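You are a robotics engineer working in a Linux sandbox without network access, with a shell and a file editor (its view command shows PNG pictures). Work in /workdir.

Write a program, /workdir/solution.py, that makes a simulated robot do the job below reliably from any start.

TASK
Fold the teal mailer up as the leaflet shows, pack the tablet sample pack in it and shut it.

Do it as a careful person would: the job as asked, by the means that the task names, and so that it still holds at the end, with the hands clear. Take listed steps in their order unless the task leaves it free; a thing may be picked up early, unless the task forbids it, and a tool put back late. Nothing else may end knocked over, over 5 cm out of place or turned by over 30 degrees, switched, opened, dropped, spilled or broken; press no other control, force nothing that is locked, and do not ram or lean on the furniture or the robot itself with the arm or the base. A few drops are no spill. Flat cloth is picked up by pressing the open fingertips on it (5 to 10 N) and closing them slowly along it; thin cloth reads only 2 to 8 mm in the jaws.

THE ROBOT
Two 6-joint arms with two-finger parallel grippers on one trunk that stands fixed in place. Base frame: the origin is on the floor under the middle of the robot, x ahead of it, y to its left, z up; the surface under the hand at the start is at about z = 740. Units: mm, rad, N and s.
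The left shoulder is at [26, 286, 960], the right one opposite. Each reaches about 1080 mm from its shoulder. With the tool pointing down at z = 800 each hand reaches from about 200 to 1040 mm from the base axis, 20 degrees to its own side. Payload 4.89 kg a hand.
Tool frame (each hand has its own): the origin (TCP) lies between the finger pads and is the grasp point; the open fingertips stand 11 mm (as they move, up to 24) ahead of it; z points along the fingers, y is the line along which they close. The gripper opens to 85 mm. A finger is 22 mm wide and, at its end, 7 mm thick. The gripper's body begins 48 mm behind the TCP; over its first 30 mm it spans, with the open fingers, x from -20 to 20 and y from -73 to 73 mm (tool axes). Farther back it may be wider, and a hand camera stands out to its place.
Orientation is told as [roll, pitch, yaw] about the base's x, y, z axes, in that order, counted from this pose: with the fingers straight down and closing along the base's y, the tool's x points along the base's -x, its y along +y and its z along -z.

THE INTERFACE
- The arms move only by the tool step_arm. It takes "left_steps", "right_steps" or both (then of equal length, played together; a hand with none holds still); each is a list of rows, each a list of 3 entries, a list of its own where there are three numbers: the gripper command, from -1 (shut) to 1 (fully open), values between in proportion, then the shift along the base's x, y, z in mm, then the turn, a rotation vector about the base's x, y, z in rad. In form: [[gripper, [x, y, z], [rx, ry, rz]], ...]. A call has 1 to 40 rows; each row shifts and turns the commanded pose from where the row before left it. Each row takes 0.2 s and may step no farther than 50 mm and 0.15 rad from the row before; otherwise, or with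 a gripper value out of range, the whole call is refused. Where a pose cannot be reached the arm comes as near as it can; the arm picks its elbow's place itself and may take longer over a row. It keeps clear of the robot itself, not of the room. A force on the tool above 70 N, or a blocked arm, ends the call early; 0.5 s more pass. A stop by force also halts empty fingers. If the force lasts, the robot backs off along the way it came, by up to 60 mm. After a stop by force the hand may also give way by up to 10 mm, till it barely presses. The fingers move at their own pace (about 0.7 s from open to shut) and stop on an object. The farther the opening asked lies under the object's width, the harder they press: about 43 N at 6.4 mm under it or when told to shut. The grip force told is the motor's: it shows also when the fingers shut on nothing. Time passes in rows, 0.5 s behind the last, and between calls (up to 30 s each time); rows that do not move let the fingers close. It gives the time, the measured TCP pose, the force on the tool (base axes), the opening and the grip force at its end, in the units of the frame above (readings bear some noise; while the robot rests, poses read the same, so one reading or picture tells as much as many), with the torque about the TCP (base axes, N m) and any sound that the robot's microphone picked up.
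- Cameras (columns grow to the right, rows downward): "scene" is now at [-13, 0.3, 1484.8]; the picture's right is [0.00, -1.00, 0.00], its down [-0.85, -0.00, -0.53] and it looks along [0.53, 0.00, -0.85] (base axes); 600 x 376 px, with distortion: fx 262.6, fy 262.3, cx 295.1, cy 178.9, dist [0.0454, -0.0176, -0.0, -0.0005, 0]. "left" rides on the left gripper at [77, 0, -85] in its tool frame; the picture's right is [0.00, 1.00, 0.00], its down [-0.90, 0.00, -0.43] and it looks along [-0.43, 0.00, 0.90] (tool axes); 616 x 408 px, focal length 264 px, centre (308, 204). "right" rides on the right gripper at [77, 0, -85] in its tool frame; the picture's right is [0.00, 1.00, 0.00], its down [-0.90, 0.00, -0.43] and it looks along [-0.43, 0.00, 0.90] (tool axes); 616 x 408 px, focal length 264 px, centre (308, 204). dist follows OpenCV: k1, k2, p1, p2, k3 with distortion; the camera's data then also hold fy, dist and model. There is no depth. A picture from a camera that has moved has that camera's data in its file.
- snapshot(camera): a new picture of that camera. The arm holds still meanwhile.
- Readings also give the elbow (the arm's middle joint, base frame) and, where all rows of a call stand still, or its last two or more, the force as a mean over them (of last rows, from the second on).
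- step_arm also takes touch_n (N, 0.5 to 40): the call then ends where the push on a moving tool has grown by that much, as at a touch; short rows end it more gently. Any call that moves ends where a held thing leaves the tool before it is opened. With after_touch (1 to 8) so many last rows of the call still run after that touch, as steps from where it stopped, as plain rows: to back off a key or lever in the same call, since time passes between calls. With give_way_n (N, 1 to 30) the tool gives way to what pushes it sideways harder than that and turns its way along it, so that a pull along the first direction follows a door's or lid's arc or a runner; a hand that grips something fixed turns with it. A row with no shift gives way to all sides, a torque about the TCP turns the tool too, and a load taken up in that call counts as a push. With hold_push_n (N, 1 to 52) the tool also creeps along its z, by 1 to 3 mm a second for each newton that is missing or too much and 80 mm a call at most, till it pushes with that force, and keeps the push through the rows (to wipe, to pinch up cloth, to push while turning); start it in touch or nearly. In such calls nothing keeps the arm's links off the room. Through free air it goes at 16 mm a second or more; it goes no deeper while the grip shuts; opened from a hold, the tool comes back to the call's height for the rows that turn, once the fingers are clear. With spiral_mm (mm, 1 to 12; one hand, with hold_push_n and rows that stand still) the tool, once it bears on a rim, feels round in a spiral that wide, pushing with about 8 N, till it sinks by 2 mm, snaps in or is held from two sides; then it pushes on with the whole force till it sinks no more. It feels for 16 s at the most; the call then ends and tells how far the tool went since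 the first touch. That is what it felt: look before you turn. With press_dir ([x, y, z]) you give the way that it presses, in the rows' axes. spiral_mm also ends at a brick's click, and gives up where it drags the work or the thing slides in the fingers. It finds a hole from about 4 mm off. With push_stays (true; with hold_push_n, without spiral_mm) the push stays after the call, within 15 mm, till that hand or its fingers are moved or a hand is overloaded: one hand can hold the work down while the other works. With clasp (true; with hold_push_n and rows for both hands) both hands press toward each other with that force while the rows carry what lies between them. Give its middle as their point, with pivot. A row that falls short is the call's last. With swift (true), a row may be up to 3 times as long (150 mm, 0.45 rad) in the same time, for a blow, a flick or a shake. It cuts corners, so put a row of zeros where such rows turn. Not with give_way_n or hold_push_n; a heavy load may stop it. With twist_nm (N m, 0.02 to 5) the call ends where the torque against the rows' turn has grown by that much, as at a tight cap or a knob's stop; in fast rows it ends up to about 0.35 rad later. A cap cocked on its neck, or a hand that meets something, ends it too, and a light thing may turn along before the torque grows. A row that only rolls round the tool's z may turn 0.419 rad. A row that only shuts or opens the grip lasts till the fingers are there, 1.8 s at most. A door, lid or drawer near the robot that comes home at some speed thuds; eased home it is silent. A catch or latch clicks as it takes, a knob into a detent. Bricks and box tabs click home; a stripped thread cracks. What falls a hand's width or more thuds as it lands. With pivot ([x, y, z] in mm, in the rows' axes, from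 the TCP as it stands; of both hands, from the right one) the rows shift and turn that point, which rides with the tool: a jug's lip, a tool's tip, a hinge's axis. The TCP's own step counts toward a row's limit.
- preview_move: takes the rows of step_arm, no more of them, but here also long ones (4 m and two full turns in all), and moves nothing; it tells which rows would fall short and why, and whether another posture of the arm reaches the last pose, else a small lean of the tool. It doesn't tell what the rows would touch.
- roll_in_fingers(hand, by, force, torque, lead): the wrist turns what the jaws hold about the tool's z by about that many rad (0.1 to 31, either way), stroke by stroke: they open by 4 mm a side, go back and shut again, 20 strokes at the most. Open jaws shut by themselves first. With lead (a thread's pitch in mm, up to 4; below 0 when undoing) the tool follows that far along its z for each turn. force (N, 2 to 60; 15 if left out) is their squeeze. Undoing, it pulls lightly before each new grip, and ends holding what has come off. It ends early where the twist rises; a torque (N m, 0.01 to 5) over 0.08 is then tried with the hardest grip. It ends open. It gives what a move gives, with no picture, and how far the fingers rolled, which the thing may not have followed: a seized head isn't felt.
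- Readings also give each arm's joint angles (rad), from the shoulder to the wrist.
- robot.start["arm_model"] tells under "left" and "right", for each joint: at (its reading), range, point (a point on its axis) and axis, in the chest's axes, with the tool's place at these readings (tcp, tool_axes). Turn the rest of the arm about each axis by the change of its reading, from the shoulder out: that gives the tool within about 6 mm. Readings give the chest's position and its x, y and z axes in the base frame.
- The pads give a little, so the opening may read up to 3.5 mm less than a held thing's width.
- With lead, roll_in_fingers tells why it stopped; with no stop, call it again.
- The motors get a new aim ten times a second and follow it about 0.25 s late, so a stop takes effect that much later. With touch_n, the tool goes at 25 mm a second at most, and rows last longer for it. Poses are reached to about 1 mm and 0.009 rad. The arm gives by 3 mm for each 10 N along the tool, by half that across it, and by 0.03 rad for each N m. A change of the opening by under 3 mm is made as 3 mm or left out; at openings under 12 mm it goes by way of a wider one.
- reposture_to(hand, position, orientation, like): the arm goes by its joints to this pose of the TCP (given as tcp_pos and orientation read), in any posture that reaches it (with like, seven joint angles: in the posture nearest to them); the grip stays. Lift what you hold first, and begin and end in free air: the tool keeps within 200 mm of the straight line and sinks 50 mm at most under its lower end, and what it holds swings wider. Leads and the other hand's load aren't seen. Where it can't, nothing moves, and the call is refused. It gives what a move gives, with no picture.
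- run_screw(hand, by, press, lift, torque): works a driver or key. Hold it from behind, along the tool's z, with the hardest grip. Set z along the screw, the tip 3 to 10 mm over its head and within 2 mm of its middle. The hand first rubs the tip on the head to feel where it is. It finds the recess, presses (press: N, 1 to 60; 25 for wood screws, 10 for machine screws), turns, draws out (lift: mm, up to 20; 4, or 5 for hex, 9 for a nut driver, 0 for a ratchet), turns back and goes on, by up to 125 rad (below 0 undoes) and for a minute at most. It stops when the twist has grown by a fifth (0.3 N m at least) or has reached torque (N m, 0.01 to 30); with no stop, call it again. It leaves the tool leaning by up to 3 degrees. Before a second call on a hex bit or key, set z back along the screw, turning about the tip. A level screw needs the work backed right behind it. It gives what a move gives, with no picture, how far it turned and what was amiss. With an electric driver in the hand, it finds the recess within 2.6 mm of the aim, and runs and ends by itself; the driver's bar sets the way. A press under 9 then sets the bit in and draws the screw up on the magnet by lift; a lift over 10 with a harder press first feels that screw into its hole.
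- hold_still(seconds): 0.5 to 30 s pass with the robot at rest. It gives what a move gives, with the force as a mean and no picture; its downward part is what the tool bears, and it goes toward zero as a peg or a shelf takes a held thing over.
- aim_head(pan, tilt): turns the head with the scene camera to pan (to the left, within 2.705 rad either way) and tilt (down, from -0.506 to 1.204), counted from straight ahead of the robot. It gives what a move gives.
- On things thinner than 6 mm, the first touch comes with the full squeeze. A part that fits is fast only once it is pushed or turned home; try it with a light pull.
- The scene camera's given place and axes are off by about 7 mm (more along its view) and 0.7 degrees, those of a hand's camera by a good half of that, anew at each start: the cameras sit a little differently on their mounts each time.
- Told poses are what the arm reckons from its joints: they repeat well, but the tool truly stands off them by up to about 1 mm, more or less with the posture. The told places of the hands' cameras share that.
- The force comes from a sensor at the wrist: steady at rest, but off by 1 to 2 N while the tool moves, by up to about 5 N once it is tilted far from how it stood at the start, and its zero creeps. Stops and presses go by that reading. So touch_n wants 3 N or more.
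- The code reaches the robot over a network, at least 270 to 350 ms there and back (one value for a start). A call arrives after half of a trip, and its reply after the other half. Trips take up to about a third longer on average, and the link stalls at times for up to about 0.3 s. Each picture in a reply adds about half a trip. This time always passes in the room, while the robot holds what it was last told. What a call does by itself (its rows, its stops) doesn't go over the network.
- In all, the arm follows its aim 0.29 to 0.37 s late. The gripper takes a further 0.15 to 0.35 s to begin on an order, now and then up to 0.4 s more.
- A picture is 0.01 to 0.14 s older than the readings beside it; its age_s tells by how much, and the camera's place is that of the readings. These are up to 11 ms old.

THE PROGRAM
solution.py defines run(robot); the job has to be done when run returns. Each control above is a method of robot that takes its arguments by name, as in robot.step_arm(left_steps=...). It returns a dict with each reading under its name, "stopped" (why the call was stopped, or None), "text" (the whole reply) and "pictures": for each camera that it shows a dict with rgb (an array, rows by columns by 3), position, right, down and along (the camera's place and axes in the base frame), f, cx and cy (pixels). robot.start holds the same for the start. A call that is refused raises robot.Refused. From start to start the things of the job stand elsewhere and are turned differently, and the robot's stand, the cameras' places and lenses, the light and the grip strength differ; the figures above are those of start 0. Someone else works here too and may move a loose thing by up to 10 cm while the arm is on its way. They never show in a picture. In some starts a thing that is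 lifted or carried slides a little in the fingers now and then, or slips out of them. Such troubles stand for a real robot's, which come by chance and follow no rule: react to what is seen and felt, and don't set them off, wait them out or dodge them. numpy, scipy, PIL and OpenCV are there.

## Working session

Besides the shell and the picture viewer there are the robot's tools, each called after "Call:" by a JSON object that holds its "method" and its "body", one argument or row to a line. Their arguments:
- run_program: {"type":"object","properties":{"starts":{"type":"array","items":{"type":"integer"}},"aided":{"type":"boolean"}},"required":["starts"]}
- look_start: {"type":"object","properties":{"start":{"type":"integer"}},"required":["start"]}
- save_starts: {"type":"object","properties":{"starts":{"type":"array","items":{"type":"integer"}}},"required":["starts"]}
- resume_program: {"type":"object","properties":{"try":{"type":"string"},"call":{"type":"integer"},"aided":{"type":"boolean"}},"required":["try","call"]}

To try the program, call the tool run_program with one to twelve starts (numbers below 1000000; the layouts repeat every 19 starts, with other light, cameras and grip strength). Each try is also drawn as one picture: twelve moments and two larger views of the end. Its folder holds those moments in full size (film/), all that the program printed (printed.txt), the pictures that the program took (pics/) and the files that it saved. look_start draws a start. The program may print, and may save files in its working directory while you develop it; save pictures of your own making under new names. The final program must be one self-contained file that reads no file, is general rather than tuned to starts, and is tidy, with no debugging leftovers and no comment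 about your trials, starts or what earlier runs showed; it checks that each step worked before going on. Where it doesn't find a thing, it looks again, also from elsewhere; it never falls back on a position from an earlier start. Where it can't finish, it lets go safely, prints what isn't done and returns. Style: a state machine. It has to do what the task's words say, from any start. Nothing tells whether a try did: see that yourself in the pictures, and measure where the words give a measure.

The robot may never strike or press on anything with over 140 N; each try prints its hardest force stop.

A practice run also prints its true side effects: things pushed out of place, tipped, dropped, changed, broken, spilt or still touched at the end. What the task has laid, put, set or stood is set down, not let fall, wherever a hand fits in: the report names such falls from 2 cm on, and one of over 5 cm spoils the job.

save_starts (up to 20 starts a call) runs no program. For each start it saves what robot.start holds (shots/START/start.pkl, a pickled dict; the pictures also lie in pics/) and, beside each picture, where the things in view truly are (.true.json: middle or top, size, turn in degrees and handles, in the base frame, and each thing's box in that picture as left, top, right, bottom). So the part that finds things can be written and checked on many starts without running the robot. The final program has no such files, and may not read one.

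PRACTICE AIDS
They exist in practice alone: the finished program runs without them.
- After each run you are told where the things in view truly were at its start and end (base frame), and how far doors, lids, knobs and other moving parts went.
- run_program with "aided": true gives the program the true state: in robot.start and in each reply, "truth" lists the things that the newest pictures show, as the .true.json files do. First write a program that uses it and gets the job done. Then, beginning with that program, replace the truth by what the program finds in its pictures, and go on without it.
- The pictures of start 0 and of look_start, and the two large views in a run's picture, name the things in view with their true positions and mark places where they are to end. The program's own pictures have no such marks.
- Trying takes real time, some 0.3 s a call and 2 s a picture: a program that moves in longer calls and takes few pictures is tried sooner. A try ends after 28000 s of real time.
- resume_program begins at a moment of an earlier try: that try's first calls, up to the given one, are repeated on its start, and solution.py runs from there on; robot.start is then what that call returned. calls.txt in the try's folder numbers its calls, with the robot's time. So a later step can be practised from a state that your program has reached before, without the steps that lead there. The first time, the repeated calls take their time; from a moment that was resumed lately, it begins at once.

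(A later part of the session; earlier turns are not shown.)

```bash
cd /workdir && cat parts/motion.py parts/folds.py
```

```text
import re
from collections import Counter, namedtuple
from contextlib import suppress

import cv2
import numpy as np
from scipy.linalg import block_diag
from scipy.spatial.transform import Rotation

HANDS = ("left", "right")
X, Y, Z = np.eye(3)
TOOL_DOWN = np.diag([-1.0, 1.0, -1.0])
OPEN = 85.0
STIFFNESS = 2.3            # N for each mm that a hand is told to go into a surface
FAST, STEADY, SLOW, CREEP = 50.0, 20.0, 8.0, 3.0   # mm a row


class Trouble(Exception):
    """A step did not go as planned."""


def sin(degrees):
    return np.sin(np.radians(degrees))


def cos(degrees):
    return np.cos(np.radians(degrees))


def vec(*values):
    return np.array(values, float)


def unit(v):
    return np.asarray(v, float) / np.linalg.norm(v)


def turn(axis, degrees):
    return cv2.Rodrigues(np.radians(degrees) * np.asarray(axis, float))[0]


def wrap(degrees):
    return (degrees + 180.0) % 360.0 - 180.0


def steps(first, last, most):
    """Evenly spaced values from first to last, no farther apart than most."""
    return np.linspace(first, last, int(np.ceil(abs(last - first) / most)) + 1)


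def leaning(toward, degrees):
    """The direction of a tool that points down with its wrist leaning toward a side."""
    return -sin(degrees) * unit(toward) - cos(degrees) * Z


def fingertip_reach(opening):
    """How far the fingertips stand ahead of the TCP."""
    return np.sqrt(57.5 ** 2 - (opening / 2 - 5.7) ** 2) - 33.6


Pose = namedtuple("Pose", "tcp axes opening pace")


class Frame:
    """An upright frame on the table; poses of the hands are given in it."""

    def __init__(self, origin, yaw):
        self.origin, self.yaw, self.axes = np.array(origin, float), wrap(yaw), turn(Z, yaw)

    def point(self, local):
        return self.origin + np.asarray(local, float) @ self.axes.T

    def local(self, point):
        return (np.asarray(point, float) - self.origin) @ self.axes

    def near(self, frame, distance, degrees):
        return np.linalg.norm(frame.origin - self.origin) < distance and abs(wrap(frame.yaw - self.yaw)) < degrees

    def tips(self, point, along, camera, opening=0.0, pace=FAST, finger=None, against=None):
        """The pose with the middle between the fingertips at point.

        finger: the pad's end of the finger on that side is at point instead.
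        against: the shut fingertips touch a surface with this normal at point.
        """
        z = unit(along)
        x = unit(camera - z * np.dot(camera, z))
        y = np.cross(z, x)
        tip = np.array(point, float)
        if finger is not None:
            tip -= y * np.sign(y @ finger) * opening / 2
        if against is not None:
            tip += against * (11 * abs(x @ against) + (7 + opening / 2) * abs(y @ against))
        tcp = self.point(tip - z * fingertip_reach(opening))
        return Pose(tcp, self.axes @ np.column_stack([x, y, z]), opening, pace)


def shifted(pose, by, pace=None, opening=None):
    return Pose(pose.tcp + by, pose.axes, pose.opening if opening is None else opening, pace or pose.pace)


class Arms:
    """Turns lists of poses into rows of step_arm and keeps the commanded poses."""

    FREE_YAW = {"left": -30.0, "right": 30.0}   # the middle of each wrist's range

    def __init__(self, robot):
        self.robot, self.reading, self.clicks = robot, robot.start, 0
        self.pose = {hand: self.measured(hand) for hand in HANDS}

    def read(self, reading):
        self.reading = reading
        self.clicks += (reading.get("heard") or "").count("click")

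    def measured(self, hand):
        axes = Rotation.from_euler("xyz", self.reading[hand + "_orientation"]).as_matrix() @ TOOL_DOWN
        return Pose(np.array(self.reading[hand + "_tcp_pos"], float), axes, min(OPEN, self.width(hand)), FAST)

    def width(self, hand):
        return self.reading[hand + "_gripper_width"]

    def squeeze(self, hand):
        return self.reading[hand + "_grip_force"]

    def force(self, hand):
        return np.array(self.reading[hand + "_contact_force"], float)

    def lean_and_yaw(self, hand, axes):
        """Splits an orientation into a lean from straight down and a yaw within the wrist's range."""
        axis = np.cross(-Z, axes[:, 2])
        lean = axis / max(np.linalg.norm(axis), 1e-9) * np.arccos(np.clip(-axes[2, 2], -1, 1))
        flat = cv2.Rodrigues(-lean)[0] @ axes @ TOOL_DOWN
        middle = self.FREE_YAW[hand]
        return np.append(lean, np.radians(middle + wrap(np.degrees(np.arctan2(flat[1, 0], flat[0, 0])) - middle)))

    def refine(self, hand, way):
        """One pose for each row of the way."""
        poses, last = [], self.pose[hand]
        for pose in way:
            a, b = self.lean_and_yaw(hand, last.axes), self.lean_and_yaw(hand, pose.axes)
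            lean, yaw = np.linalg.norm(b[:2] - a[:2]), abs(b[3] - a[3])
            tilt = max(np.linalg.norm(a[:2]), np.linalg.norm(b[:2]))
            swing = np.sqrt(lean ** 2 + yaw ** 2 + 2 * lean * yaw * np.sin(tilt / 2))
            count = max(1, np.linalg.norm(pose.tcp - last.tcp) / (pose.pace * 0.999), swing / 0.149)
            for share in np.linspace(0, 1, int(np.ceil(count)) + 1)[1:]:
                angles = a + share * (b - a)
                axes = cv2.Rodrigues(angles[:3])[0] @ turn(Z, np.degrees(angles[3])) @ TOOL_DOWN
                poses.append(pose._replace(tcp=last.tcp + share * (pose.tcp - last.tcp), axes=axes))
            last = pose
        return poses

    def rows(self, hand, poses):
        rows = []
        for pose in poses:
            last, self.pose[hand] = self.pose[hand], pose
            rows.append([float(2 * pose.opening / OPEN - 1), (pose.tcp - last.tcp).tolist(),
                         Rotation.from_matrix(pose.axes @ last.axes.T).as_rotvec().tolist()])
        return rows

    def move(self, ways, holding=None):
        """Plays the ways, {hand: poses}, together. holding names a hand that must keep its load."""
        todo = {hand: self.refine(hand, way or [self.pose[hand]]) for hand, way in ways.items()}
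        while any(todo.values()):
            count = min(40, max(map(len, todo.values())))
            poses = {hand: (own + (own[-1:] or [self.pose[hand]]) * count)[:count] for hand, own in todo.items()}
            self.read(self.robot.step_arm(**{hand + "_steps": self.rows(hand, own) for hand, own in poses.items()}))
            if self.reading["stopped"]:
                ends, done = dict(self.pose), self.follow_stop(poses, holding)
                todo = {hand: self.refine(hand, todo.get(hand, [])[done:] or [ends[hand]]) for hand in HANDS}
            else:
                done = self.follow_shortfall(poses)
                todo = {hand: self.refine(hand, own[done:]) for hand, own in todo.items()}

    def follow_stop(self, poses, holding):
        """Gives the count of rows that were played before a stop; both hands go on from where they stand."""
        stop = self.reading["stopped"]
        done = int(re.search(r"row (\d+)|$", stop).group(1) or 1) - 1
        for hand in HANDS:
            self.pose[hand] = self.measured(hand)._replace(opening=(poses[hand][done] if hand in poses else self.pose[hand]).opening)
        if "left the tool" not in stop or holding and holding + " hand" in stop:
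            raise Trouble(stop)
        return done

    def follow_shortfall(self, poses):
        """Gives the count of rows that were played: a call ends at the first that an arm does not quite reach."""
        short = {key.split()[0]: text for key, text in self.reading.items() if "out of reach" in key}
        done = min([int(re.search(r"\d+", text).group()) for text in short.values()] + list(map(len, poses.values())))
        for hand, own in poses.items():
            self.pose[hand] = self.measured(hand)._replace(opening=own[done - 1].opening) if hand in short else own[done - 1]
            if np.linalg.norm(self.pose[hand].tcp - own[done - 1].tcp) > 45:
                raise Trouble("the %s hand does not reach" % hand)
        return done

    def wait(self, seconds):
        self.read(self.robot.hold_still(seconds=seconds))
from motion import *

CARD = 2.8
HALF = CARD / 2
PACK_GRIP = 40.0           # the opening asked on the pack
TUCKED = 116.0             # the tuck flap's bend as it enters the tray
SIDE = {"left": -1, "right": 1}
SHOULDERS = {"left": vec(60, 420), "right": vec(60, -420)}


def other(hand):
    return HANDS[hand == "left"]


class Flap:
    """A chain of panels that turns up from the table, in the mailer's frame."""

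    def __init__(self, hinge, outward, *lengths):
        self.hinge, self.outward, self.lengths = vec(*hinge, HALF), vec(*outward), lengths

    def along(self, angle):
        return cos(angle) * self.outward + sin(angle) * Z

    def outer_normal(self, angle):
        return sin(angle) * self.outward - cos(angle) * Z

    def edge(self, *bends):
        """The free edge, on the outer face, with the creases bent by these angles."""
        angles = np.cumsum(bends)
        end = self.hinge + sum(length * self.along(a) for length, a in zip(self.lengths, angles))
        return end + HALF * self.outer_normal(angles[-1])


BACK_CHAIN = Flap((0, 56.5), Y, 55, 109.5, 47)   # back wall, lid and tuck flap


def between(keys, most):
    """Rows of numbers from key to key, so that none changes by more than most."""
    keys = np.array(keys, float)
    rows = [keys[0]]
    for a, b in zip(keys, keys[1:]):
        rows += list(np.linspace(a, b, int(np.ceil(np.abs(b - a).max() / most)) + 1)[1:])
    return rows


class Folds:
    """The motions that fold the mailer; self.box is its frame."""

    def __init__(self, arms):
        self.arms, self.box = arms, None

    def log(self, tag):
        pass

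    def over(self, hand, pose, height):
        """The way to a pose: up to this height over the table, across, and down."""
        level = self.box.origin[2] + height + 24
        now = self.arms.pose[hand]
        way = [shifted(now, Z * (level - now.tcp[2]), FAST)] if now.tcp[2] < level - 1 else []
        return way + [shifted(pose, Z * max(0.0, level - pose.tcp[2]), FAST), shifted(pose, 0, FAST)]

    def pressing(self, spot, along, camera, opening=0.0):
        """The pose that just touches the flat blank at a spot."""
        return self.box.tips(vec(*spot, CARD), along, camera, opening, against=Z)

    def press(self, hand, pose, force, height):
        """The way to hold the blank down."""
        near = shifted(pose, 7 * Z)
        return self.over(hand, near, height) + [near, shifted(pose, -Z * force / STIFFNESS, CREEP + 1)]

    def lift_off(self, hand, height=40):
        return [shifted(self.arms.pose[hand], Z * height, STEADY)]

    def edge_pad(self, flap, camera, angle, beyond, pace, lift=0.0):
        """The pose with one finger's pad beyond the edge of a flap that is bent by angle."""
        point = flap.hinge + (lift - HALF) * Z + (flap.lengths[0] + beyond) * flap.along(angle)
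        return self.box.tips(point, leaning(flap.outward, 6), camera, 40, pace, finger=flap.outward)

    def crease(self, hand, flap, camera, angle, push):
        """Bends a flat flap up by the friction of a pad on its edge, so that it stays off the table."""
        def pad(*place):
            return self.edge_pad(flap, camera, *place)

        self.arms.move({hand: [pad(0, 7, CREEP)] + [pad(0, 7, CREEP, -3)] * 2})
        self.log('table')
        level = np.clip(self.arms.measured(hand).tcp[2] - pad(0, 7, CREEP).tcp[2], -3, 3) - 0.3
        self.arms.move({hand: [pad(0, 7, CREEP, level)] + [pad(0, -3, CREEP, level)] * 2})
        self.log('edge')
        edge = np.clip(self.box.axes @ flap.outward @ (self.arms.measured(hand).tcp - pad(0, 0, CREEP).tcp), -3, 5)
        self.log('%.1f %.1f' % (level, edge))
        way = [pad(0, edge - 0.7 * push, CREEP, level)] * 2
        for a in steps(0, angle, 330 / flap.lengths[0])[1:]:
            way.append(pad(a, edge - push * min(1, 0.7 + a / angle), SLOW, level))
        self.arms.move({hand: way})
        self.log('creased')
        bent = np.linalg.norm(self.arms.force(hand)) > 6
        self.arms.move({hand: [shifted(pad(angle, 0, SLOW), self.box.axes @ flap.outward * 16), pad(angle / 2, 30, STEADY)]})
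        return bent

    def pusher(self, flap, camera, bends, overlap, lean, opening=0.0, pace=STEADY):
        """The pose whose inner finger bears the bent flap from outside, overlap from its edge."""
        slope = max(sum(bends), 90 - lean)
        corner = flap.edge(*bends) - overlap * flap.along(slope)
        tip = corner + 7 * flap.outer_normal(90 - lean)
        return self.box.tips(tip, leaning(flap.outward, lean), camera, opening, pace, finger=-flap.outward)

    def under_edge(self, flap, camera, bends, lean):
        """The way of the shut fingers to just under the raised edge of a flap."""
        edge = flap.edge(*bends) * vec(1, 1, 0) + 1.5 * Z
        def low(beyond, height, pace):
            return self.box.tips(edge + beyond * flap.outward + height * Z, leaning(flap.outward, lean), camera, 0, pace, against=Z)
        return [low(16, 16, STEADY), low(14, 0, SLOW), low(14, 0, SLOW)]

    def overfold(self, hand, wall, way, depth, seconds):
        """Ends the way with a firm, lasting push on the wall, so that it stays upright afterwards."""
        push = -depth * self.box.axes @ wall.outer_normal(150)
        self.arms.move({hand: way + [shifted(way[-1], push, CREEP)]})
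        self.log('over')
        self.arms.wait(seconds)
        self.log('held')

    def sliding(self, box, camera, height):
        """The pose of the open fingertips over the middle of the flat blank."""
        return box.tips(vec(0, 20, CARD + height), -Z, camera, OPEN, STEADY)

    def slide(self, hand, camera, frames):
        """Slides the flat blank through these frames by the friction of the fingertips."""
        self.arms.move({hand: self.press(hand, self.sliding(self.box, camera, 0), 14, 40)})
        self.arms.move({hand: [self.sliding(box, camera, -14 / STIFFNESS) for box in frames]})
        self.box = frames[-1]
        self.log('slid')

    def front_wall_start(self, hand, camera):
        """The front wall as the hand meets it, the pose beside its edge and that of the hand which holds the blank."""
        spot = max(vec(28, -28, 62, -62) * camera[0],
                   key=lambda u: min(370, np.linalg.norm(self.box.point((u, -111, 0))[:2] - SHOULDERS[hand])))
        wall = Flap((spot, -56.5), -Y, 55)
        return wall, self.edge_pad(wall, camera, 0, 7, FAST, 8), self.pressing((0.8 * spot, 12), leaning(Y, 35), Y)

    def raise_front_wall(self, hand, camera, bend):
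        wall, beside, holding = self.front_wall_start(hand, camera)
        self.arms.move({other(hand): self.press(other(hand), holding, 30, 60)})
        if bend < 12:
            for push in (7, 8, 6, 7):
                self.arms.move({hand: [shifted(beside, self.box.axes @ wall.outward * 4 + 12 * Z), beside]})
                if self.crease(hand, wall, camera, 48, push):
< truncated lines 341-418 >
...   """The lower finger of the open hand lies under the tuck flap's side edge."""
            slope, twist = back + lid, 0.5 * (back + lid)
            up, lengthwise = -side.outer_normal(twist), side.along(twist)
            along = -sin(57) * out - cos(57) * up
            edge = side.edge(back, lid) + 11 * sin(slope - twist) * side.outer_normal(slope)
            return self.box.tips(edge + 20 * along + beside * out, along, -lengthwise, 60, 30, finger=-up)

        self.arms.move({holder: self.get_under(hand, bearing(3.2, 4.4), 126, 9) + self.leave_front_wall(holder)})
        holding = self.pressing((-5 * SIDE[hand], -2), leaning(-out - 0.6 * Y, 30), -out - Y)
        self.arms.move({holder: self.press(holder, holding, 32, 75)})
        self.log('under')
        self.arms.move({hand: [bearing(*k) for k in between([(3.2, 4.4), (17, 13), (74, 11)], 8)]})
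        self.log('raised')
        way = [bearing(*k) for k in between([(74, 11), (28, 0)], 12)] + [bearing(28, 0, 70)]
        self.arms.move({hand: way + [shifted(bearing(28, 0, 90), self.box.axes @ vec(0, 20, 50))]})

    def back_wall_start(self, hand, bend):
        """The pose of a hand beside the raised lid's far end, and that of the hand which holds the blank."""
        out = SIDE[hand] * X
        behind = self.pusher(BACK_CHAIN, out, [bend - 4, 0, 0], 5, 25)
        return (shifted(behind, self.box.axes @ (110 * out + vec(0, 18, 20)), FAST),
                self.pressing((-180 * SIDE[hand], 0), leaning(-out, 12), -out, 70))

    def raise_back_wall(self, hand, bend):
        holder, out = other(hand), SIDE[hand] * X
        wall = Flap((-20 * SIDE[hand], 56.5), Y, 55)
        beside, holding = self.back_wall_start(hand, bend)
        self.arms.move({hand: [beside, shifted(beside, self.box.axes @ (-110 * out - vec(0, 6, 20)))],
                        holder: self.press(holder, holding, 32, 40)})
        self.log('hold')
        keys = [(bend - 4, 0, 0, 10), (bend + 15, 4, 1, 20), (max(76, bend + 15), 11, 3, 22), (102, 11, 3, 22)]
        way = [self.pusher(BACK_CHAIN, out, k[:3], k[3], 25, pace=35) for k in between(keys, 10)]
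        behind = self.pusher(wall, out, [102], 7, 28)
        way += [shifted(behind, self.box.axes @ vec(0, -10, 50)), behind]
        way += [self.pusher(wall, out, [a], 7, lean, pace=12) for a, lean in between([(106, 28), (136, 14)], 8)]
        self.overfold(hand, wall, way, 22, 8)
        way = [self.pusher(wall, out, [a], 7, lean) for a, lean in between([(136, 14), (105, 28), (95, 45)], 10)]
        way.append(shifted(way[-1], self.box.axes @ vec(0, 70, 30), FAST))
        self.arms.move({hand: way})
        self.log('back up')
        self.arms.move({hand: [shifted(way[-1], self.box.axes @ vec(230 * SIDE[hand], 70, 60), FAST), self.aside(hand)],
                        holder: self.make_room(holder)})

    def ear_way(self, hand, end):
        """The way that swings an ear in; end is 1 for the back one and -1 for the front one."""
        out = SIDE[hand] * X

        def at(angle, gap=0.0, height=None, pace=14):
            normal = sin(angle) * out + cos(angle) * end * Y
            radius = np.interp(angle, [0, 60, 150], [42, 40, 34])
            height = np.interp(angle, [-30, 90, 150], [12, 20, 12]) if height is None else height
            point = 90 * out + 56.5 * end * Y + radius * (cos(angle) * out - sin(angle) * end * Y) + height * Z
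            point += normal * (HALF + gap + 11 * abs(cos(angle)) + 5 * abs(sin(angle)))
            return self.box.tips(point, leaning(out, 48), -Y, 0, pace)

        first = -36 if end > 0 else -12
        start = at(first, 12, pace=FAST)
        clear = shifted(start, self.box.axes @ (45 * out + 60 * Z))
        there = [clear, start] + [at(a) for a in steps(first, 154, 14)] + [at(154)] * 16
        back = [at(a, 0, 12, 25) for a in (130, 108, 86)] + [at(80, 45, 28, FAST)]
        return there, back

    def right_back_wall(self, hand):
        """Pushes the back wall upright again, so that its ears stay below the sides' tops."""
        out = SIDE[hand] * X

        def at(beside, behind, pace):
            return self.box.tips((76 + beside) * out + (56.5 + HALF + 11 + behind) * Y + 34 * Z, leaning(out + 0.3 * Y, 58), -Y, 0, pace)

        self.arms.move({hand: [at(110, 22, FAST), at(0, 20, STEADY), at(0, -2, SLOW)] + [at(0, -2, SLOW)] * 12})
        self.log('nudged')
        self.arms.move({hand: [at(0, 20, SLOW), at(110, 22, FAST)]})

    def fold_ears(self, hand):
        for end in (1, -1):
            there, back = self.ear_way(hand, end)
            self.arms.move({hand: there})
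            self.log('ear')
            self.arms.move({hand: back})
        self.arms.move({hand: [self.aside(hand)]})
        self.log('ears')

    def span(self, first, second, camera, pace=STEADY):
        """The pose with a fingertip at each of two points, the tool square to them and to camera."""
        line = second - first
        along = unit(np.cross(camera, line))
        along *= -np.sign(along[2])
        return self.box.tips((first + second) / 2, along, camera, np.linalg.norm(line), pace)

    def raise_side(self, hand):
        holder, out, camera = other(hand), SIDE[hand] * X, -Y
        chain = Flap((93 * SIDE[hand], 0), out, 55, 7, 51.5)
        self.arms.move({holder: self.get_under(hand, self.pusher(chain, camera, (9.5, 2, 2), 18, 50), 100, 6) + [self.pin(holder, 20)]})
        self.log('under')
        keys = [(9.5, 2, 2, 18, 50), (18, 8, 7, 18, 50), (50, 8, 7, 16, 50), (90, 8, 7, 16, 40), (92, 40, 12, 16, 35)]
        self.arms.move({hand: [self.pusher(chain, camera, k[:3], *k[3:], pace=18) for k in between(keys, 9)]})
        self.log('outer up')

    def roll_inner_wall(self, hand, sprung):
        """Rolls the inner wall over the ears and lets its tabs ride over the floor to their slots.

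        sprung: the side has been rolled before and stands half open.
        """
        out, camera = SIDE[hand] * X, -Y
        chain = Flap((93 * SIDE[hand], 0), out, 55, 7, 51.5)

        def at(angle, radius, back, height):
            hinge = 93 * out + (55 + HALF) * Z + 7 * chain.along(90 + min(angle, 90))
            tip = hinge + radius * chain.along(90 + angle) + HALF * chain.outer_normal(90 + angle)
            return self.span(tip, (93 + HALF + back) * out + height * Z, camera, 12)

        def pinch(opening, height, pace=CREEP):
            return self.box.tips((93 + HALF - max(opening, 9.8) / 2) * out + height * Z, -Z, camera, opening, pace)

        keys = [(58, 28, 16, 58), (75, 20, 10, 46), (95, 18, 2, 38), (115, 22, 0, 32), (135, 34, 0, 24), (150, 46, 0, 14)]
        way = []
        if sprung:
            keys[0] = (70, 24, 3, 40)
            way = [shifted(at(*keys[0]), self.box.axes @ (65 * out + height * Z), FAST) for height in (60, 0)]
        self.arms.move({hand: way + [at(*k) for k in between(keys, 10)]})
        self.log('rolled')
        self.arms.move({hand: [pinch(*k) for k in between([(29, 13), (13, 18)], 4)] + [pinch(9, 18)] * 4})
        self.log('pinched')
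        self.arms.move({hand: [pinch(6, 18)] * 3 + [pinch(6, 11)] * 2})
        self.log('seated')
        self.arms.move({hand: [pinch(9, 13)._replace(opening=30)] * 3 + [pinch(9, 70, STEADY)._replace(opening=30)]})
        self.log('side')

    def seat_side(self, hand, along, force):
        """Presses on the top of a rolled side, along mm from its middle, to drive the tabs home."""
        pose = self.box.tips(87 * SIDE[hand] * X + along * Y + 57.8 * Z, -Z, -Y)
        above = shifted(pose, 12 * Z)
        self.arms.move({hand: [above] * 3 + [shifted(pose, -Z * force / STIFFNESS, CREEP)] * 8})
        self.log('pressed')
        self.arms.move({hand: [above._replace(pace=SLOW)]})

    def hold_wall(self, hand, force=22):
        """The way to hold the tray down by the top of a finished side."""
        out = SIDE[hand] * X
        pose = self.box.tips(97 * out - 18 * Y + 56.4 * Z, leaning(out, 22), out)
        near = shifted(pose, 8 * Z)
        push = self.box.axes @ leaning(out, 8) * force / STIFFNESS
        return self.over(hand, near, 90) + [near, shifted(pose, push, CREEP + 1)]

    def pack_grip(self, pack, camera, opening=PACK_GRIP, height=0.0, pace=FAST):
        return pack.tips((0, 0, 14 + height), -Z, camera, opening, pace)

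    def pick_pack(self, hand, pack, camera):
        way = [self.pack_grip(pack, camera, 80, 25, STEADY), self.pack_grip(pack, camera, 80, 0, SLOW)]
        self.arms.move({hand: way + [self.pack_grip(pack, camera)] * 4 + [self.pack_grip(pack, camera, PACK_GRIP, 10, SLOW)]})
        self.log('picked')
        self.check_pack_held(hand)

    def holds_pack(self, hand):
        return self.arms.pose[hand].opening == PACK_GRIP and 47 < self.arms.width(hand) < 56

    def check_pack_held(self, hand):
        if not self.holds_pack(hand):
            raise Trouble("the pack is not between the fingers")

    def set_pack_down(self, hand, place, camera):
        way = [self.pack_grip(place, camera, PACK_GRIP, 10, 30), self.pack_grip(place, camera, PACK_GRIP, 0, CREEP)]
        self.arms.move({hand: way}, holding=hand)
        self.check_pack_held(hand)
        self.arms.move({hand: [self.pack_grip(place, camera, 75)] * 3 + [self.pack_grip(place, camera, 75, 60, STEADY)]})

    def put_pack_in(self, hand):
        """Carries the pack low to the side of the tray, lifts it just over the wall and sets it on the floor."""
        def at(beside, back, height, pace, opening=PACK_GRIP):
            point = (SIDE[hand] * beside, back, CARD + 14 + height)
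            return self.box.tips(point, leaning(-Y, 4), SIDE[hand] * X, opening, pace)

        pose, out = self.arms.pose[hand], self.box.axes @ X * SIDE[hand]
        way = [shifted(pose, out * max(0.0, 215 - (pose.tcp - self.box.origin) @ out), 30)]
        way += [at(215, -10, 8, 30), at(170, -30, 8, STEADY), at(168, -30, 66, 30), at(0, -30, 66, 45),
                at(0, 0, 60, STEADY), at(0, 1, 8, 15), at(0, 1, 1.5, CREEP)]
        self.arms.move({hand: way}, holding=hand)
        self.log('down')
        way = [at(0, 1, 1.5, CREEP, 58)] * 4 + [at(0, 1, 20, SLOW, 58), at(0, -4, 45, STEADY, 58), at(0, -50, 75, STEADY, 58)]
        self.arms.move({hand: way + [self.aside(hand)]})
        self.log('packed')

    def lid_axes(self, angle):
        """The lid's hinge, and the directions up along the lid and out of its inner face."""
        return vec(0, 56.5, 55 + HALF), cos(angle) * Z - sin(angle) * Y, -sin(angle) * Z - cos(angle) * Y

    def fold_wing(self, hand, lid):
        """Swings a wing in with the shut fingertips, low down, where the lid bears it."""
        out = SIDE[hand] * X
        hinge, up, front = self.lid_axes(lid)

        def at(angle, gap=0.0, pace=10):
            radius = np.interp(angle, [0, 90, 170], [25, 31, 30])
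            normal = sin(angle) * out - cos(angle) * front
            point = hinge + 82 * out + 40 * up + radius * (cos(angle) * out + sin(angle) * front)
            point += normal * (HALF + gap + 11 * abs(cos(angle)) + 3 * sin(angle))
            point += front * np.interp(angle, [0, 25, 90, 168], [0, 7, 0, -9])
            return self.box.tips(point, leaning(out, 62), -Y, 0, pace)

        start = at(0, 22, FAST)
        way = [shifted(start, self.box.axes @ (70 * out + 40 * Z)), start]
        self.arms.move({hand: way + [at(a) for a in steps(0, 90, 13)]})
        self.log('wing 90')
        self.arms.move({hand: [at(a) for a in steps(90, 168, 13)] + [at(168)] * 20})
        self.log('wing over')
        way = [at(a, 0, 20) for a in (150, 125, 100)] + [at(90, 40, FAST)]
        self.arms.move({hand: way + [self.aside(hand)]})
        self.log('wing')

    def fold_tuck(self, hand, lid, tuck):
        """Takes the tuck flap loosely between the fingers and bends it over."""
        def at(lid, tuck, opening, back=0.0):
            hinge, up, _ = self.lid_axes(lid)
            along = self.lid_axes(min(lid + tuck, 62))[1]
            point = hinge + 109.5 * up + 14 * self.lid_axes(lid + tuck)[1] + back * along
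            return self.box.tips(point, -along, SIDE[hand] * X, opening, STEADY)

        self.arms.move({hand: self.over(hand, at(lid, tuck, 70, 56), 240) + [at(lid, tuck, 70)] + [at(lid, tuck, 6)] * 4})
        self.log('forked')
        self.arms.move({hand: [at(*k, 6) for k in between([(lid, tuck), (-12, 40), (-30, 75), (-32, 94)], 8)]})
        self.log('tuck over')
        way = [at(*k, 6) for k in between([(-32, 94), (-12, 48)], 8)]
        self.arms.move({hand: way + [at(-12, 48, 40)] * 3 + [at(-12, 48, 40, 75)]})
        self.log('tuck')

    def on_lid(self, lid):
        hinge, up, inner = self.lid_axes(lid)
        return hinge + 85 * up - HALF * inner

    def on_tuck(self, lid, tuck):
        hinge, up, _ = self.lid_axes(lid)
        _, along, inner = self.lid_axes(lid + tuck)
        return hinge + 109.5 * up + 28 * along - HALF * inner

    def astride(self, hand, lid, tuck=TUCKED):
        """The pose with one fingertip behind the lid and the other on the tuck flap."""
        return self.span(self.on_tuck(lid, tuck), self.on_lid(lid), SIDE[hand] * X, 14)

    def check_astride(self, hand):
        """The bent flap bears lightly on the fingers, unless it has slipped out or is caught by its edge."""
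        self.log('squeeze %.1f' % self.arms.squeeze(hand))
        if self.arms.squeeze(hand) < 0.7 or self.arms.width(hand) > self.arms.pose[hand].opening + 4:
            raise Trouble("the tuck flap is not held bent")

    def corner_tuck(self, hand, lid, tuck):
        """Comes from behind, pushes the lid forward against its spring and bends the tuck flap under it."""
        forward, tuck = np.clip(lid + 32, 30, 60), tuck + 8
        pose = self.astride(hand, forward, tuck)
        way = [shifted(pose, self.box.axes @ (self.on_tuck(a, tuck) - self.on_tuck(forward, tuck))) for a in steps(lid - 16, forward, 7)]
        way += [self.astride(hand, forward, a) for a in steps(tuck, TUCKED, 8)]
        self.arms.move({hand: self.over(hand, way[0], 240) + way + way[-1:] * 2})
        self.log('cornered')
        self.check_astride(hand)
        return forward

    def shut_lid(self, hand, lid):
        """Lowers the lid till the tuck flap is inside the front wall, lets the flap go and presses the lid home."""
        def on_top(lid, lean, height=0.0, pace=SLOW):
            return self.box.tips(self.on_lid(lid) + height * Z, leaning(-Y, lean), SIDE[hand] * X, opening, pace, finger=Y)

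        opening = self.arms.pose[hand].opening + 3
        self.arms.move({hand: [self.astride(hand, a) for a in steps(lid, 71, 7)]})
        self.log('entered')
        self.check_astride(hand)
        self.arms.move({hand: [on_top(72, 30), on_top(73, 10), on_top(75, -8), on_top(84, -8), on_top(90, -8, -2, CREEP)]})
        self.log('down')
        self.arms.wait(4)
        self.arms.move({hand: [on_top(90, -8, 15, CREEP), on_top(90, -8, 150, 30)]})
        self.log('shut')
```

```bash
cd /workdir && sed -n 140,232p parts/folds.py
```

```text
    def raise_front_wall(self, hand, camera, bend):
        wall, beside, holding = self.front_wall_start(hand, camera)
        self.arms.move({other(hand): self.press(other(hand), holding, 30, 60)})
        if bend < 12:
            for push in (7, 8, 6, 7):
                self.arms.move({hand: [shifted(beside, self.box.axes @ wall.outward * 4 + 12 * Z), beside]})
                if self.crease(hand, wall, camera, 48, push):
                    break
            else:
                raise Trouble("the front wall's edge slips off the pad")
            bend = 16
        self.log('let go')
        way = self.under_edge(wall, camera, [bend], 15)
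        keys = [(bend, 8, 15), (bend + 14, 13, 15), (max(90, bend + 14), 12, 15), (136, 11, 15)]
        way += [self.pusher(wall, camera, [a], overlap, lean, pace=12) for a, overlap, lean in between(keys, 12)]
        self.overfold(hand, wall, way, 12, 5)
        way = [self.pusher(wall, camera, [a], 10, 15) for a in (125, 105, 85, 65)]
        self.arms.move({hand: way + [shifted(way[-1], 50 * Z, FAST)]})
        self.arms.move({other(hand): self.lift_off(other(hand))})
        self.log('front up')

    def aside(self, hand, box=None):
        """The pose in which a hand waits on its own side of the mailer."""
        out = SIDE[hand] * X
        return (box or self.box).tips(200 * out - 20 * Y + 150 * Z, leaning(out, 25), -Y)

    def make_room(self, hand):
        return self.over(hand, self.aside(hand), np.clip(self.box.local(self.arms.pose[hand].tcp)[2] - 24, 100, 200))

    def wall_grip(self, hand, opening=0.0, height=26.0, pace=FAST, box=None, camera=None):
        """The pose of a hand on the front wall, on its own side of the notch."""
        out = SIDE[hand] * X
        return (box or self.box).tips(36 * out - 56.5 * Y + height * Z, -Z, out if camera is None else camera, opening, pace)

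    def above_front_wall(self, hand, camera=None):
        return self.over(hand, shifted(self.wall_grip(hand, 50, 85, camera=camera), self.box.axes @ Y * -6), 85)

    def take_front_wall(self, hand, camera=None):
        def at(forward, opening, height, pace):
            return shifted(self.wall_grip(hand, opening, height, pace, camera=camera), self.box.axes @ Y * -forward)

        self.arms.move({hand: [at(6, 50, 70, STEADY), at(4, 50, 26, STEADY)] + [at(0, 0, 26, SLOW)] * 5})
        self.log('gripped')
        if not 1 < self.arms.width(hand) < 7:
            raise Trouble("the front wall is not between the fingers")

    def leave_front_wall(self, hand):
        pose = self.arms.pose[hand]
        rest = shifted(pose, Z * (self.wall_grip(hand).tcp[2] - pose.tcp[2]), SLOW)
        return [rest] + [shifted(rest, 0, opening=36)] * 3 + [shifted(rest, 62 * Z, STEADY, 36)]

    def pin(self, hand, force=16):
        """The pose in which the hand on the front wall presses the mailer on the table."""
        return shifted(self.wall_grip(hand), -Z * force / STIFFNESS, CREEP)

    def tilt(self, hand, pivot, angle):
        """The way in which the hand on the front wall tips the far side up about a line pivot from the middle."""
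        grip, middle = self.wall_grip(hand, pace=SLOW), self.box.point(SIDE[hand] * pivot * X)
        turns = [turn(self.box.axes @ Y, SIDE[hand] * a) for a in steps(0, angle, 3)]
        return [grip._replace(tcp=middle + t @ (grip.tcp - middle), axes=t @ grip.axes) for t in turns]

    def carry(self, hand, camera, frames, escort=None):
        """Slides the mailer through these frames by its front wall; the escort hand keeps beside it."""
        ways = {hand: [self.wall_grip(hand, 0, 27, 30, box, camera) for box in frames]}
        if escort:
            ways[escort] = [self.aside(escort, box) for box in frames]
        self.arms.move(ways)
        self.box = frames[-1]
        self.log('carried')

    def get_under(self, hand, under, pivot, angle):
        """The hand on the front wall tips the mailer up for the other one to reach under it; gives its way back."""
        beside = shifted(under, self.box.axes @ (35 * SIDE[hand] * X + 5 * Z), STEADY)
        tilt = self.tilt(other(hand), pivot, angle)
        self.arms.move({other(hand): tilt, hand: self.over(hand, shifted(beside, 25 * Z), 80) + [beside, shifted(under, 0, SLOW)]})
        self.log('tilted')
        return tilt[::-1]

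    def crease_back_wall(self, hand):
        """Lifts the lid's far end high, so that the back wall stays well off the table."""
        holder, out = other(hand), SIDE[hand] * X
        side = Flap((77 * SIDE[hand], 56.5), Y, 55, 134)

        def bearing(back, lid, beside=0.0):
            """The lower finger of the open hand lies under the tuck flap's side edge."""
            slope, twist = back + lid, 0.5 * (back + lid)
            up, lengthwise = -side.outer_normal(twist), side.along(twist)
            along = -sin(57) * out - cos(57) * up
            edge = side.edge(back, lid) + 11 * sin(slope - twist) * side.outer_normal(slope)
            return self.box.tips(edge + 20 * along + beside * out, along, -lengthwise, 60, 30, finger=-up)

        self.arms.move({holder: self.get_under(hand, bearing(3.2, 4.4), 126, 9) + self.leave_front_wall(holder)})
        holding = self.pressing((-5 * SIDE[hand], -2), leaning(-out - 0.6 * Y, 30), -out - Y)
```

```bash
cd /workdir && cat parts/job.py parts/aid.py
```

```text
from plan import *

TRIES = 5
RETURNED_TO = ("park_pack", "back_wall", "shut")   # states that also judge the work of others
SIDE_CREASES = ("outer", "top", "inner")
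LATCHED = (89.5, 93, 86.5)         # their bends in a finished side
SIDE_SHAPES = [(0, 0, 0), (25, 5, 5), (48, 22, 5), (48, 48, 45), (60, 60, 60), LATCHED]
LID_SHAPES = [(lid, tuck) for lid in range(-8, 65, 12) for tuck in range(-60, 61, 20)] + [(72, 95), (81, 90), (90, 89)]


class Job(Folds):
    """The state machine. Each state does one step, checks it and names the state that follows."""

    def __init__(self, robot):
        super().__init__(Arms(robot))
        self.robot, self.sight = robot, Sight(robot)
        self.table = self.work = None
        self.holder = self.presser = None   # the hand that grips the front wall, and the one that bears on a side

    def run(self, state=("survey",)):
        tries = Counter()
        while state != ("done",):
            tries[state] += 1
            if tries[state] > TRIES * (2 if state[0] in RETURNED_TO else 1):
                return print("Not done: the step '%s' and all that follows it." % " ".join(state))
            try:
                self.log('=' + " ".join(state))
                state = getattr(self, state[0])(*state[1:])
            except (Trouble, self.robot.Refused) as trouble:
                print("Step '%s': %s." % (" ".join(state), trouble))
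                self.log('TROUBLE %s' % trouble)
                self.let_go()
        print("The mailer is folded, packed and shut.")

    def look(self):
        self.sight.box = self.box
        self.sight.look()
        self.box = self.sight.box

    def approach(self, ways):
        """Brings hands near along ways(), and follows the mailer if it has been moved meanwhile."""
        for _ in range(TRIES):
            before = self.box
            self.arms.move(ways())
            self.look()
            if self.box.near(before, 8, 4):
                return
        raise Trouble("the mailer does not lie still")

    def overhead(self, hand, camera=None):
        """A pose from which a hand's camera sees the whole blank."""
        out = -SIDE[hand] * Y
        above = Frame(self.box.point(MIDDLE), 0)
        return above.tips(170 * out - 30 * X + 300 * Z, leaning(out, 18), -X if camera is None else camera)

    def withdraw(self, hands=HANDS):
        """Takes hands off the mailer, to where they wait and watch."""
        if self.holder in hands:
            self.arms.move({self.holder: self.leave_front_wall(self.holder)})
            self.holder = None
        if self.presser in hands:
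            self.presser = None
        at_work = self.work and self.box.near(self.work, 250, 30) and self.sight.bend("front") > 60
        self.arms.move({hand: self.make_room(hand) if at_work else self.over(hand, self.overhead(hand), 150) for hand in hands})

    def let_go(self):
        """After a trouble: sets down and opens what is held, and lifts the hands straight off."""
        try:
            for hand in HANDS:
                if self.holds_pack(hand):
                    self.lower_load(hand)
                opening = min(OPEN, self.arms.width(hand) + 14) if self.arms.width(hand) > 1 else 0
                self.arms.move({hand: [shifted(self.arms.pose[hand], 0, opening=opening)] * 3})
            self.holder = self.presser = None
            self.arms.move({hand: [shifted(pose, -20 * pose.axes[:, 2], SLOW), shifted(pose, 70 * Z - 40 * pose.axes[:, 2], STEADY)]
                            for hand, pose in self.arms.pose.items() if pose.tcp[2] < TABLE + 250})
            if self.box:
                self.withdraw()
                self.look()
        except (Trouble, self.robot.Refused) as trouble:
            print("While letting go: %s." % trouble)

    def lower_load(self, hand):
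        rows = [[2 * self.arms.pose[hand].opening / OPEN - 1, [0, 0, -4], [0, 0, 0]]] * 25
        self.arms.read(self.robot.step_arm(**{hand + "_steps": rows}, touch_n=6))
        self.arms.pose[hand] = self.arms.measured(hand)._replace(opening=self.arms.pose[hand].opening)

    def hold_front(self, hand):
        """The hand takes the front wall, brings the mailer back to its place if need be, and pins it down."""
        if self.holder != hand:
            self.withdraw([other(hand)])
            self.approach(lambda: {hand: self.above_front_wall(hand)})
            self.take_front_wall(hand)
            self.holder = hand
        if not self.box.near(self.work, 20, 6):
            self.carry(hand, None, glide(self.box, self.work), escort=other(hand))
        self.arms.move({hand: [self.pin(hand)]})
        self.sight.expect({"front": 90})
        self.look()

    def hold_side(self, hand):
        """The hand holds the finished tray down by the top of its side."""
        if self.presser == hand:
            return
        if not self.box.near(self.work, 20, 6) and self.lid_slope() < 15:
            self.hold_front(hand)
        self.withdraw()
        self.approach(lambda: {hand: self.hold_wall(hand, 0)[:-2]})
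        self.arms.move({hand: self.hold_wall(hand)[-2:]})
        self.presser = hand

    def handy(self, frames, middle):
        """The side of these frames, X or -X, for a hand's camera that keeps the wrist nearest to a yaw."""
        yaws = np.degrees(np.unwrap(np.radians([frame.yaw for frame in frames])))
        return X if abs(wrap(yaws.mean() - middle)) > 90 else -X

    def find_pack(self):
        """Looks for the pack in the last pictures, then from high over its last place and over the mailer."""
        for lookout in (self.sight.pack or self.box, self.box, None):
            if self.sight.locate_pack():
                return self.sight.pack
            if lookout:
                self.arms.move({"left": self.over("left", Frame(lookout.origin, 0).tips(vec(-30, 60, 300), -Z, Y), 300)})
                self.sight.snap(("scene", "left"))
        raise Trouble("the pack is not in sight")

    def take_pack(self, place):
        """The left hand picks the pack up, to bring it to a place; gives the side of the hand's camera."""
        for _ in range(TRIES):
            pack = self.sight.pack
            camera = self.handy([pack, alike(place, pack)], -50)
            self.arms.move({"left": self.over("left", self.pack_grip(pack, camera, 80, 70), 110)})
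            self.sight.snap(("scene", "left"))
            self.sight.pack = alike(self.find_pack(), pack)
            if self.sight.pack.near(pack, 12, 10):
                self.pick_pack("left", self.sight.pack, camera)
                return camera
        raise Trouble("the pack does not lie still")

    def packed(self):
        """Whether the last pictures show the pack lying on the tray's floor."""
        for view in self.sight.views:
            pack = self.sight.find_pack(view, self.box.origin[2] + CARD, self.box.origin)
            if pack and np.all(np.abs(self.box.local(pack_corners(pack))[:, :2]) < (92, 62)):
                self.log('inside %s' % self.box.local(pack.origin).round())
                return True
        return False

    def lid_slope(self):
        return self.sight.bend("back") + self.sight.bend("lid") - 90

    def survey(self):
        """Finds the blank, the pack and the room on the table, and learns how the cameras sit."""
        self.arms.move({hand: [shifted(pose, Z * max(0.0, TABLE + 330 - pose.tcp[2]))] for hand, pose in self.arms.pose.items()})
        for pan in (None, 0.0, 0.5, -0.5):
            if pan is not None:
                self.arms.read(self.robot.aim_head(pan=pan, tilt=0.95))
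            with suppress(Trouble):
                self.sight.calibrate(self.sight.snap(["scene"]))
                break
        else:
            raise Trouble("the blank is not in sight")
        self.box, views = self.sight.box, list(self.sight.views)
        for cameras in ((Y, -Y), (-X, -X)):
            self.arms.move({hand: [self.overhead(hand, camera)] for hand, camera in zip(HANDS, cameras)})
            views += self.sight.snap()
        self.sight.calibrate(views)
        self.box = self.sight.box
        self.find_pack()
        self.table = Table(self.sight, [view for view in views if view.camera == "scene"])
        self.work = self.table.back.frame
        self.log('work %s %s' % (self.table.back_hand, [(p.frame.origin.round().tolist(), float(p.frame.yaw)) for p in (self.table.back, self.table.sides)]))
        return ("park_pack",)

    def park_pack(self):
        """Sets the pack aside if it lies where the blank or the hands have to go."""
        flat = self.sight.bend("front") < 68
        start = self.table.front_place(self.box) if flat else self.box
        free = self.table.free_of(self.box, start)
        pack = self.find_pack()
        place = self.table.pack_place(free, pack)
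        now, then = (lookup(self.table.pack_margin(free, p.yaw), p.origin) for p in (pack, place))
        self.log('margin %.0f %.0f %s' % (now, then, place.origin))
        if now >= min(5, then - 15):
            return ("turn_blank",) if not flat else ("front_wall",) if start.near(self.box, 20, 1) else ("slide_blank",)
        camera = self.take_pack(place)
        self.set_pack_down("left", alike(place, self.sight.pack), camera)
        self.sight.pack = place
        self.withdraw()
        self.look()
        return ("park_pack",)

    def slide_blank(self):
        """Slides the flat blank to where both hands reach its front wall."""
        hand = other(front_hand(self.box))
        camera = self.handy([self.box], Arms.FREE_YAW[hand])
        self.approach(lambda: {hand: self.over(hand, self.sliding(self.box, camera, 65), 65)})
        self.slide(hand, camera, glide(self.box, self.table.front_place(self.box)))
        self.withdraw()
        self.look()
        return ("park_pack",)

    def front_wall(self):
        def hover():
            poses = self.front_wall_start(hand, camera)[1:]
            return {h: self.over(h, shifted(pose, 65 * Z), 65) for h, pose in zip((hand, other(hand)), poses)}

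        hand = front_hand(self.box)
        camera, planned = self.handy([self.box], -2 * Arms.FREE_YAW[other(hand)]), self.box
        self.approach(hover)
        if self.box.near(planned, 15, 6):
            self.sight.doubt(["front"], steps(0, 100, 5))
            self.raise_front_wall(hand, camera, self.sight.bend("front"))
            self.sight.expect({"left front ear": -8, "right front ear": -8})
        self.withdraw()
        self.look()
        return ("park_pack",)

    def turn_blank(self):
        """Slides the blank by its front wall to the work place."""
        route = self.table.route(self.box, self.work)
        camera = self.handy([self.box] + route, -45)
        self.arms.move({"right": self.over("right", shifted(self.overhead("right"), -120 * Y), 150)})
        self.approach(lambda: {"left": self.above_front_wall("left", camera)})
        self.take_front_wall("left", camera)
        self.carry("left", camera, self.table.route(self.box, self.work))
        self.holder = "left"
        self.withdraw(HANDS if camera[0] > 0 else ["right"])
        self.look()
        return ("back_wall",) if self.box.near(self.work, 20, 6) else ("turn_blank",)

    def back_crease(self):
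        self.hold_front(other(self.table.back_hand))
        self.holder = None
        self.sight.doubt(["back"], steps(0, 48, 4))
        self.crease_back_wall(self.table.back_hand)
        self.look()
        return ("back_wall",)

    def back_wall(self):
        def hover():
            beside, holding = self.back_wall_start(hand, self.sight.bend("back"))
            return {hand: self.over(hand, shifted(beside, 90 * SIDE[hand] * self.box.axes @ X), 90),
                    other(hand): self.over(other(hand), shifted(holding, 60 * Z), 80)}

        hand = self.table.back_hand
        if self.sight.bend("back") >= 80:
            self.work = self.table.sides.frame
            return ("ears", "right")
        if self.sight.bend("back") < 18:
            return ("back_crease",)
        if not self.box.near(self.work, 30, 8):
            self.hold_front(other(hand))
            self.withdraw()
        self.approach(hover)
        for names, options in ((["back"], steps(0, 104, 4)), (["lid"], steps(-12, 28, 4)), (["front"], steps(72, 92, 4))):
            self.sight.doubt(names, options)
        self.raise_back_wall(hand, self.sight.bend("back"))
        self.sight.expect({"back": 90, "left back ear": -28, "right back ear": -28})
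        self.look()
        return ("back_wall",)

    def ears(self, hand):
        names = [hand + " back ear", hand + " front ear"]
        self.hold_front(other(hand))
        self.sight.doubt(["back"], steps(70, 98, 4))
        for name in names:
            self.sight.doubt([name], steps(-30, 90, 8))
        self.fold_ears(hand)
        self.sight.expect(dict.fromkeys(names, 87))
        self.look()
        if min(map(self.sight.bend, names)) < 65:
            return ("ears", hand)
        return ("ears", "left") if hand == "right" else ("straighten",)

    def straighten(self):
        self.hold_front("right")
        self.sight.doubt(["back"], steps(74, 98, 3))
        self.right_back_wall("left")
        self.withdraw(["left"])
        self.look()
        self.arms.clicks = 0
        return ("side", "left") if self.sight.bend("back") >= 84 else ("straighten",)

    def side(self, hand):
        """Rolls a side over the ears and presses it till its two tabs click into the floor."""
        names, ears = [hand + " " + name for name in SIDE_CREASES], {hand + " back ear": 90, hand + " front ear": 90}
        self.hold_front(other(hand))
        outer, top, inner = map(self.sight.bend, names)
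        self.sight.doubt(names, SIDE_SHAPES)
        if top + inner < 60:
            self.raise_side(hand)
        if outer < 84:
            self.roll_inner_wall(hand, top + inner >= 60)
        for along, force in ((0, 35), (12, 48), (-12, 48), (25, 52), (-25, 52)):
            if self.arms.clicks < 2:
                self.seat_side(hand, along, force)
        self.withdraw([hand])
        self.sight.expect(ears)
        self.look()
        if self.sight.bend(names[0]) < 84:
            self.arms.clicks = 0
        if not self.arms.clicks:
            return ("side", hand)
        self.arms.clicks = 0
        self.sight.fix(dict(zip(names, LATCHED), **ears))
        if hand == "left":
            return ("side", "right")
        self.sight.fix({"front": 90, "back": 90})
        return ("pack",)

    def pack(self):
        if self.packed():
            return ("wing", "left")
        self.hold_side("right")
        self.sight.locate_pack()
        self.take_pack(self.box)
        self.put_pack_in("left")
        self.withdraw()
        self.look()
        return ("pack",)

    def wing(self, hand):
        self.hold_front(other(hand))
        self.sight.doubt([hand + " wing"], steps(0, 100, 5))
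        self.sight.doubt(["lid"], steps(-12, 28, 4))
        self.fold_wing(hand, self.lid_slope())
        self.look()
        if self.sight.bend(hand + " wing") < 80:
            return ("wing", hand)
        self.sight.fix({hand + " wing": 95})
        return ("wing", "right") if hand == "left" else ("tuck",)

    def tuck(self):
        self.hold_side("right")
        self.sight.doubt(["lid", "tuck"], LID_SHAPES)
        self.fold_tuck("left", self.lid_slope(), self.sight.bend("tuck"))
        self.withdraw(["left"])
        self.look()
        return ("shut",)

    def shut(self):
        if self.lid_slope() > 78:
            return ("done",)
        if self.sight.bend("tuck") < 25:
            return ("tuck",)
        self.hold_side("right")
        self.sight.doubt(["lid", "tuck"], LID_SHAPES)
        self.shut_lid("left", self.corner_tuck("left", self.lid_slope(), self.sight.bend("tuck")))
        self.withdraw()
        self.arms.wait(3)
        self.look()
        return ("shut",)


def run(robot):
    Job(robot).run()
from job import *
import pickle,time,traceback
np.set_printoptions(precision=1,suppress=True,linewidth=200)
SH={'front':'F','back':'B','lid':'lid','tuck':'tuck'}
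def short(n): return SH.get(n) or n[0].upper()+''.join(w[0] for w in n.split()[1:])
TN={'front':'front wall','back':'back wall','tuck':'tuck flap','lid':'lid'}
for h in HANDS:
    for a,b in(('front ear',)*2,('back ear',)*2,('wing','lid wing'),('outer','outer wall'),('top','wall top'),('inner','inner wall')): TN[h+' '+a]=h+' '+b
def note(*a):
    with open('log.txt','a') as f: print(*a,file=f)
class Spy:
    def __init__(s,robot): s.robot=robot; s.start=robot.start; s.Refused=robot.Refused; s.n=0; s.t=0; s.shots={}; s.T={t['name']:t for t in robot.start.get('truth',[])}
    def __getattr__(s,name):
        def call(**k):
            try: r=getattr(s.robot,name)(**k)
            finally: s.n+=1
            s.t=r.get('t',s.t); new={t['name']:t for t in r.get('truth',[])}
            if name=='snapshot': s.shots[k['camera']]=s.n; s.T.update(new)
            else: s.T=new
            extra={a:b for a,b in r.items() if not a.startswith(('left','right','chest','head')) and a not in('t','text','pictures','truth','taken') and b}
            if extra: note('   #%d'%s.n,r.get('t'),str(extra)[:260])
            with open('texts.txt','a') as f: print('#%d'%s.n,name,r['text'][:1500],file=f)
            return r
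        return call
    def angles(s): return {n:s.T['teal mailer '+v]['now'] for n,v in TN.items() if 'now' in s.T.get('teal mailer '+v,{})}
class DevSight(Sight):
    HELP=True
    def snap(s,cameras=CAMERAS):
        v=super().snap(cameras)
        for w in v: w.call=s.robot.shots[w.camera]
        return v
    def record(s,kind,views,**k):
        with open('looks.pkl','ab') as f: pickle.dump(dict(kind=kind,tag=s.tag,shots=[(v.camera,v.call) for v in views],state=s.state.copy(),fixed=list(s.fixed),mounts=s.mounts.copy(),weight=s.mount_weight,truth=dict(s.robot.T),**k),f)
    def calibrate(s,views):
        s.record('calibrate',views); super().calibrate(views)
    def note(s,st,found,missing,tag):
        t=s.robot.T.get('teal mailer'); A=s.robot.angles()
        if t:
            bad=' '.join('%s %.0f/%.0f'%(short(n),a,A[n]) for n,a in zip(s.model.names[1:],st[4:]) if n in A and abs(a-A[n])>4)
            note('      see',tag,Frame(st[:3],st[3]).local(t['centre'])[:2],round(wrap(t['yaw']-st[3]),1),found,missing,bad)
        else: note('      see #%d'%s.robot.n,tag,st[:4],found,missing,' '.join('%s=%.0f'%(short(n),a) for n,a in zip(s.model.names[1:],st[4:]) if abs(a)>2))
    def look(s):
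        doubts=list(s.doubts); before=s.state.copy(); t0=time.process_time(); failed=None
        try: super().look()
        except Trouble as e: failed=e
        after,s.state=s.state,before; s.record('look',s.views,doubts=doubts,after=after.copy(),cpu=time.process_time()-t0); s.state=after
        t=s.robot.T.get('teal mailer')
        if t and s.HELP:
            s.doubts=[]
            if failed or not s.box.near(Frame((*t['centre'][:2],s.state[2]),t['yaw']),4,2.5):
                note('      HELPED pose',failed); s.state[[0,1,3]]=*t['centre'][:2],t['yaw']
            for n,a in s.robot.angles().items():
                if abs(a-s.bend(n))>(8 if any(n in d[0] for d in doubts) else 25): note('      HELPED',n); s.expect({n:a})
        elif failed: raise failed
    def locate_pack(s):
        ok=super().locate_pack(); t=s.robot.T.get('tablet sample pack'); s.record('pack',s.views)
        note('      pack',ok,round(float(s.score),2),*((s.pack.local(t['centre']),round(wrap(2*(t['yaw']-s.pack.yaw))/2,1)) if t and ok else (s.pack.origin,round(s.pack.yaw)) if ok else ()))
        return ok
class Dev(Job):
    STOP=None
    def __init__(s,r): super().__init__(r); s.sight=DevSight(r); s.sight.tag=''
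    def save(s,tag):
        g=s.sight; fr=lambda f: f and (f.origin,f.yaw)
        d=dict(state=tuple(tag[1:].split()),box=fr(s.box),work=fr(s.work),holder=s.holder,presser=s.presser,pose={h:tuple(p) for h,p in s.arms.pose.items()},table=s.table and {k:(fr(v.frame),tuple(v.needs),v.score) if isinstance(v,Place) else v for k,v in vars(s.table).items()},sight=dict(state=g.state,mounts=g.mounts,mount_weight=g.mount_weight,fixed=g.fixed),pack=fr(g.pack))
        pickle.dump(d,open('at%d.pkl'%s.robot.n,'wb'))
    def load(s,path,n):
        d=pickle.load(open(path,'rb')); fr=lambda f: f and Frame(*f); s.robot.n=n
        s.box,s.work,s.holder,s.sight.pack=fr(d['box']),fr(d['work']),d['holder'],fr(d['pack']); s.arms.pose={h:Pose(*p) for h,p in d['pose'].items()}
        s.table=Table.__new__(Table); vars(s.table).update({k:Place(fr(v[0]),Needs(*v[1]),v[2]) if k in('back','sides') else v for k,v in d['table'].items()}); vars(s.sight).update(d['sight']); s.presser=d.get('presser','right' if d['state']==('shut',) else None); return s.resumed(d['state'])
    def resumed(s,state): s.look(); return state
    def log(s,tag):
        a=s.arms; r=s.robot; t=r.T.get('teal mailer')
        if tag[0]=='=': s.sight.tag=tag; s.save(tag); tag+=' #%d'%r.n
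        if not s.box: return note(tag)
        note('%5.1f %-9s'%(r.t,tag),*['%s%s w%.0f'%(h[0],str(np.round(a.force(h)@s.box.axes).astype(int).tolist()).replace(' ',''),a.width(h)) for h in HANDS],*([np.round(s.box.local(t['centre'])).astype(int),round(wrap(t['yaw']-s.box.yaw)),round(t['tilt'])] if t else []),' '.join('%s=%.0f'%(short(k),v) for k,v in r.angles().items() if abs(v)>1.5))
        if s.STOP and tag.startswith(s.STOP) or r.t>s.LIMIT: raise KeyboardInterrupt
    LIMIT=900
RESUME=None
def run(robot):
    j=Dev(Spy(robot))
    try: j.run(*([j.load(*RESUME)] if RESUME else []))
    except KeyboardInterrupt: pass
    except Exception: note(traceback.format_exc()); raise
```

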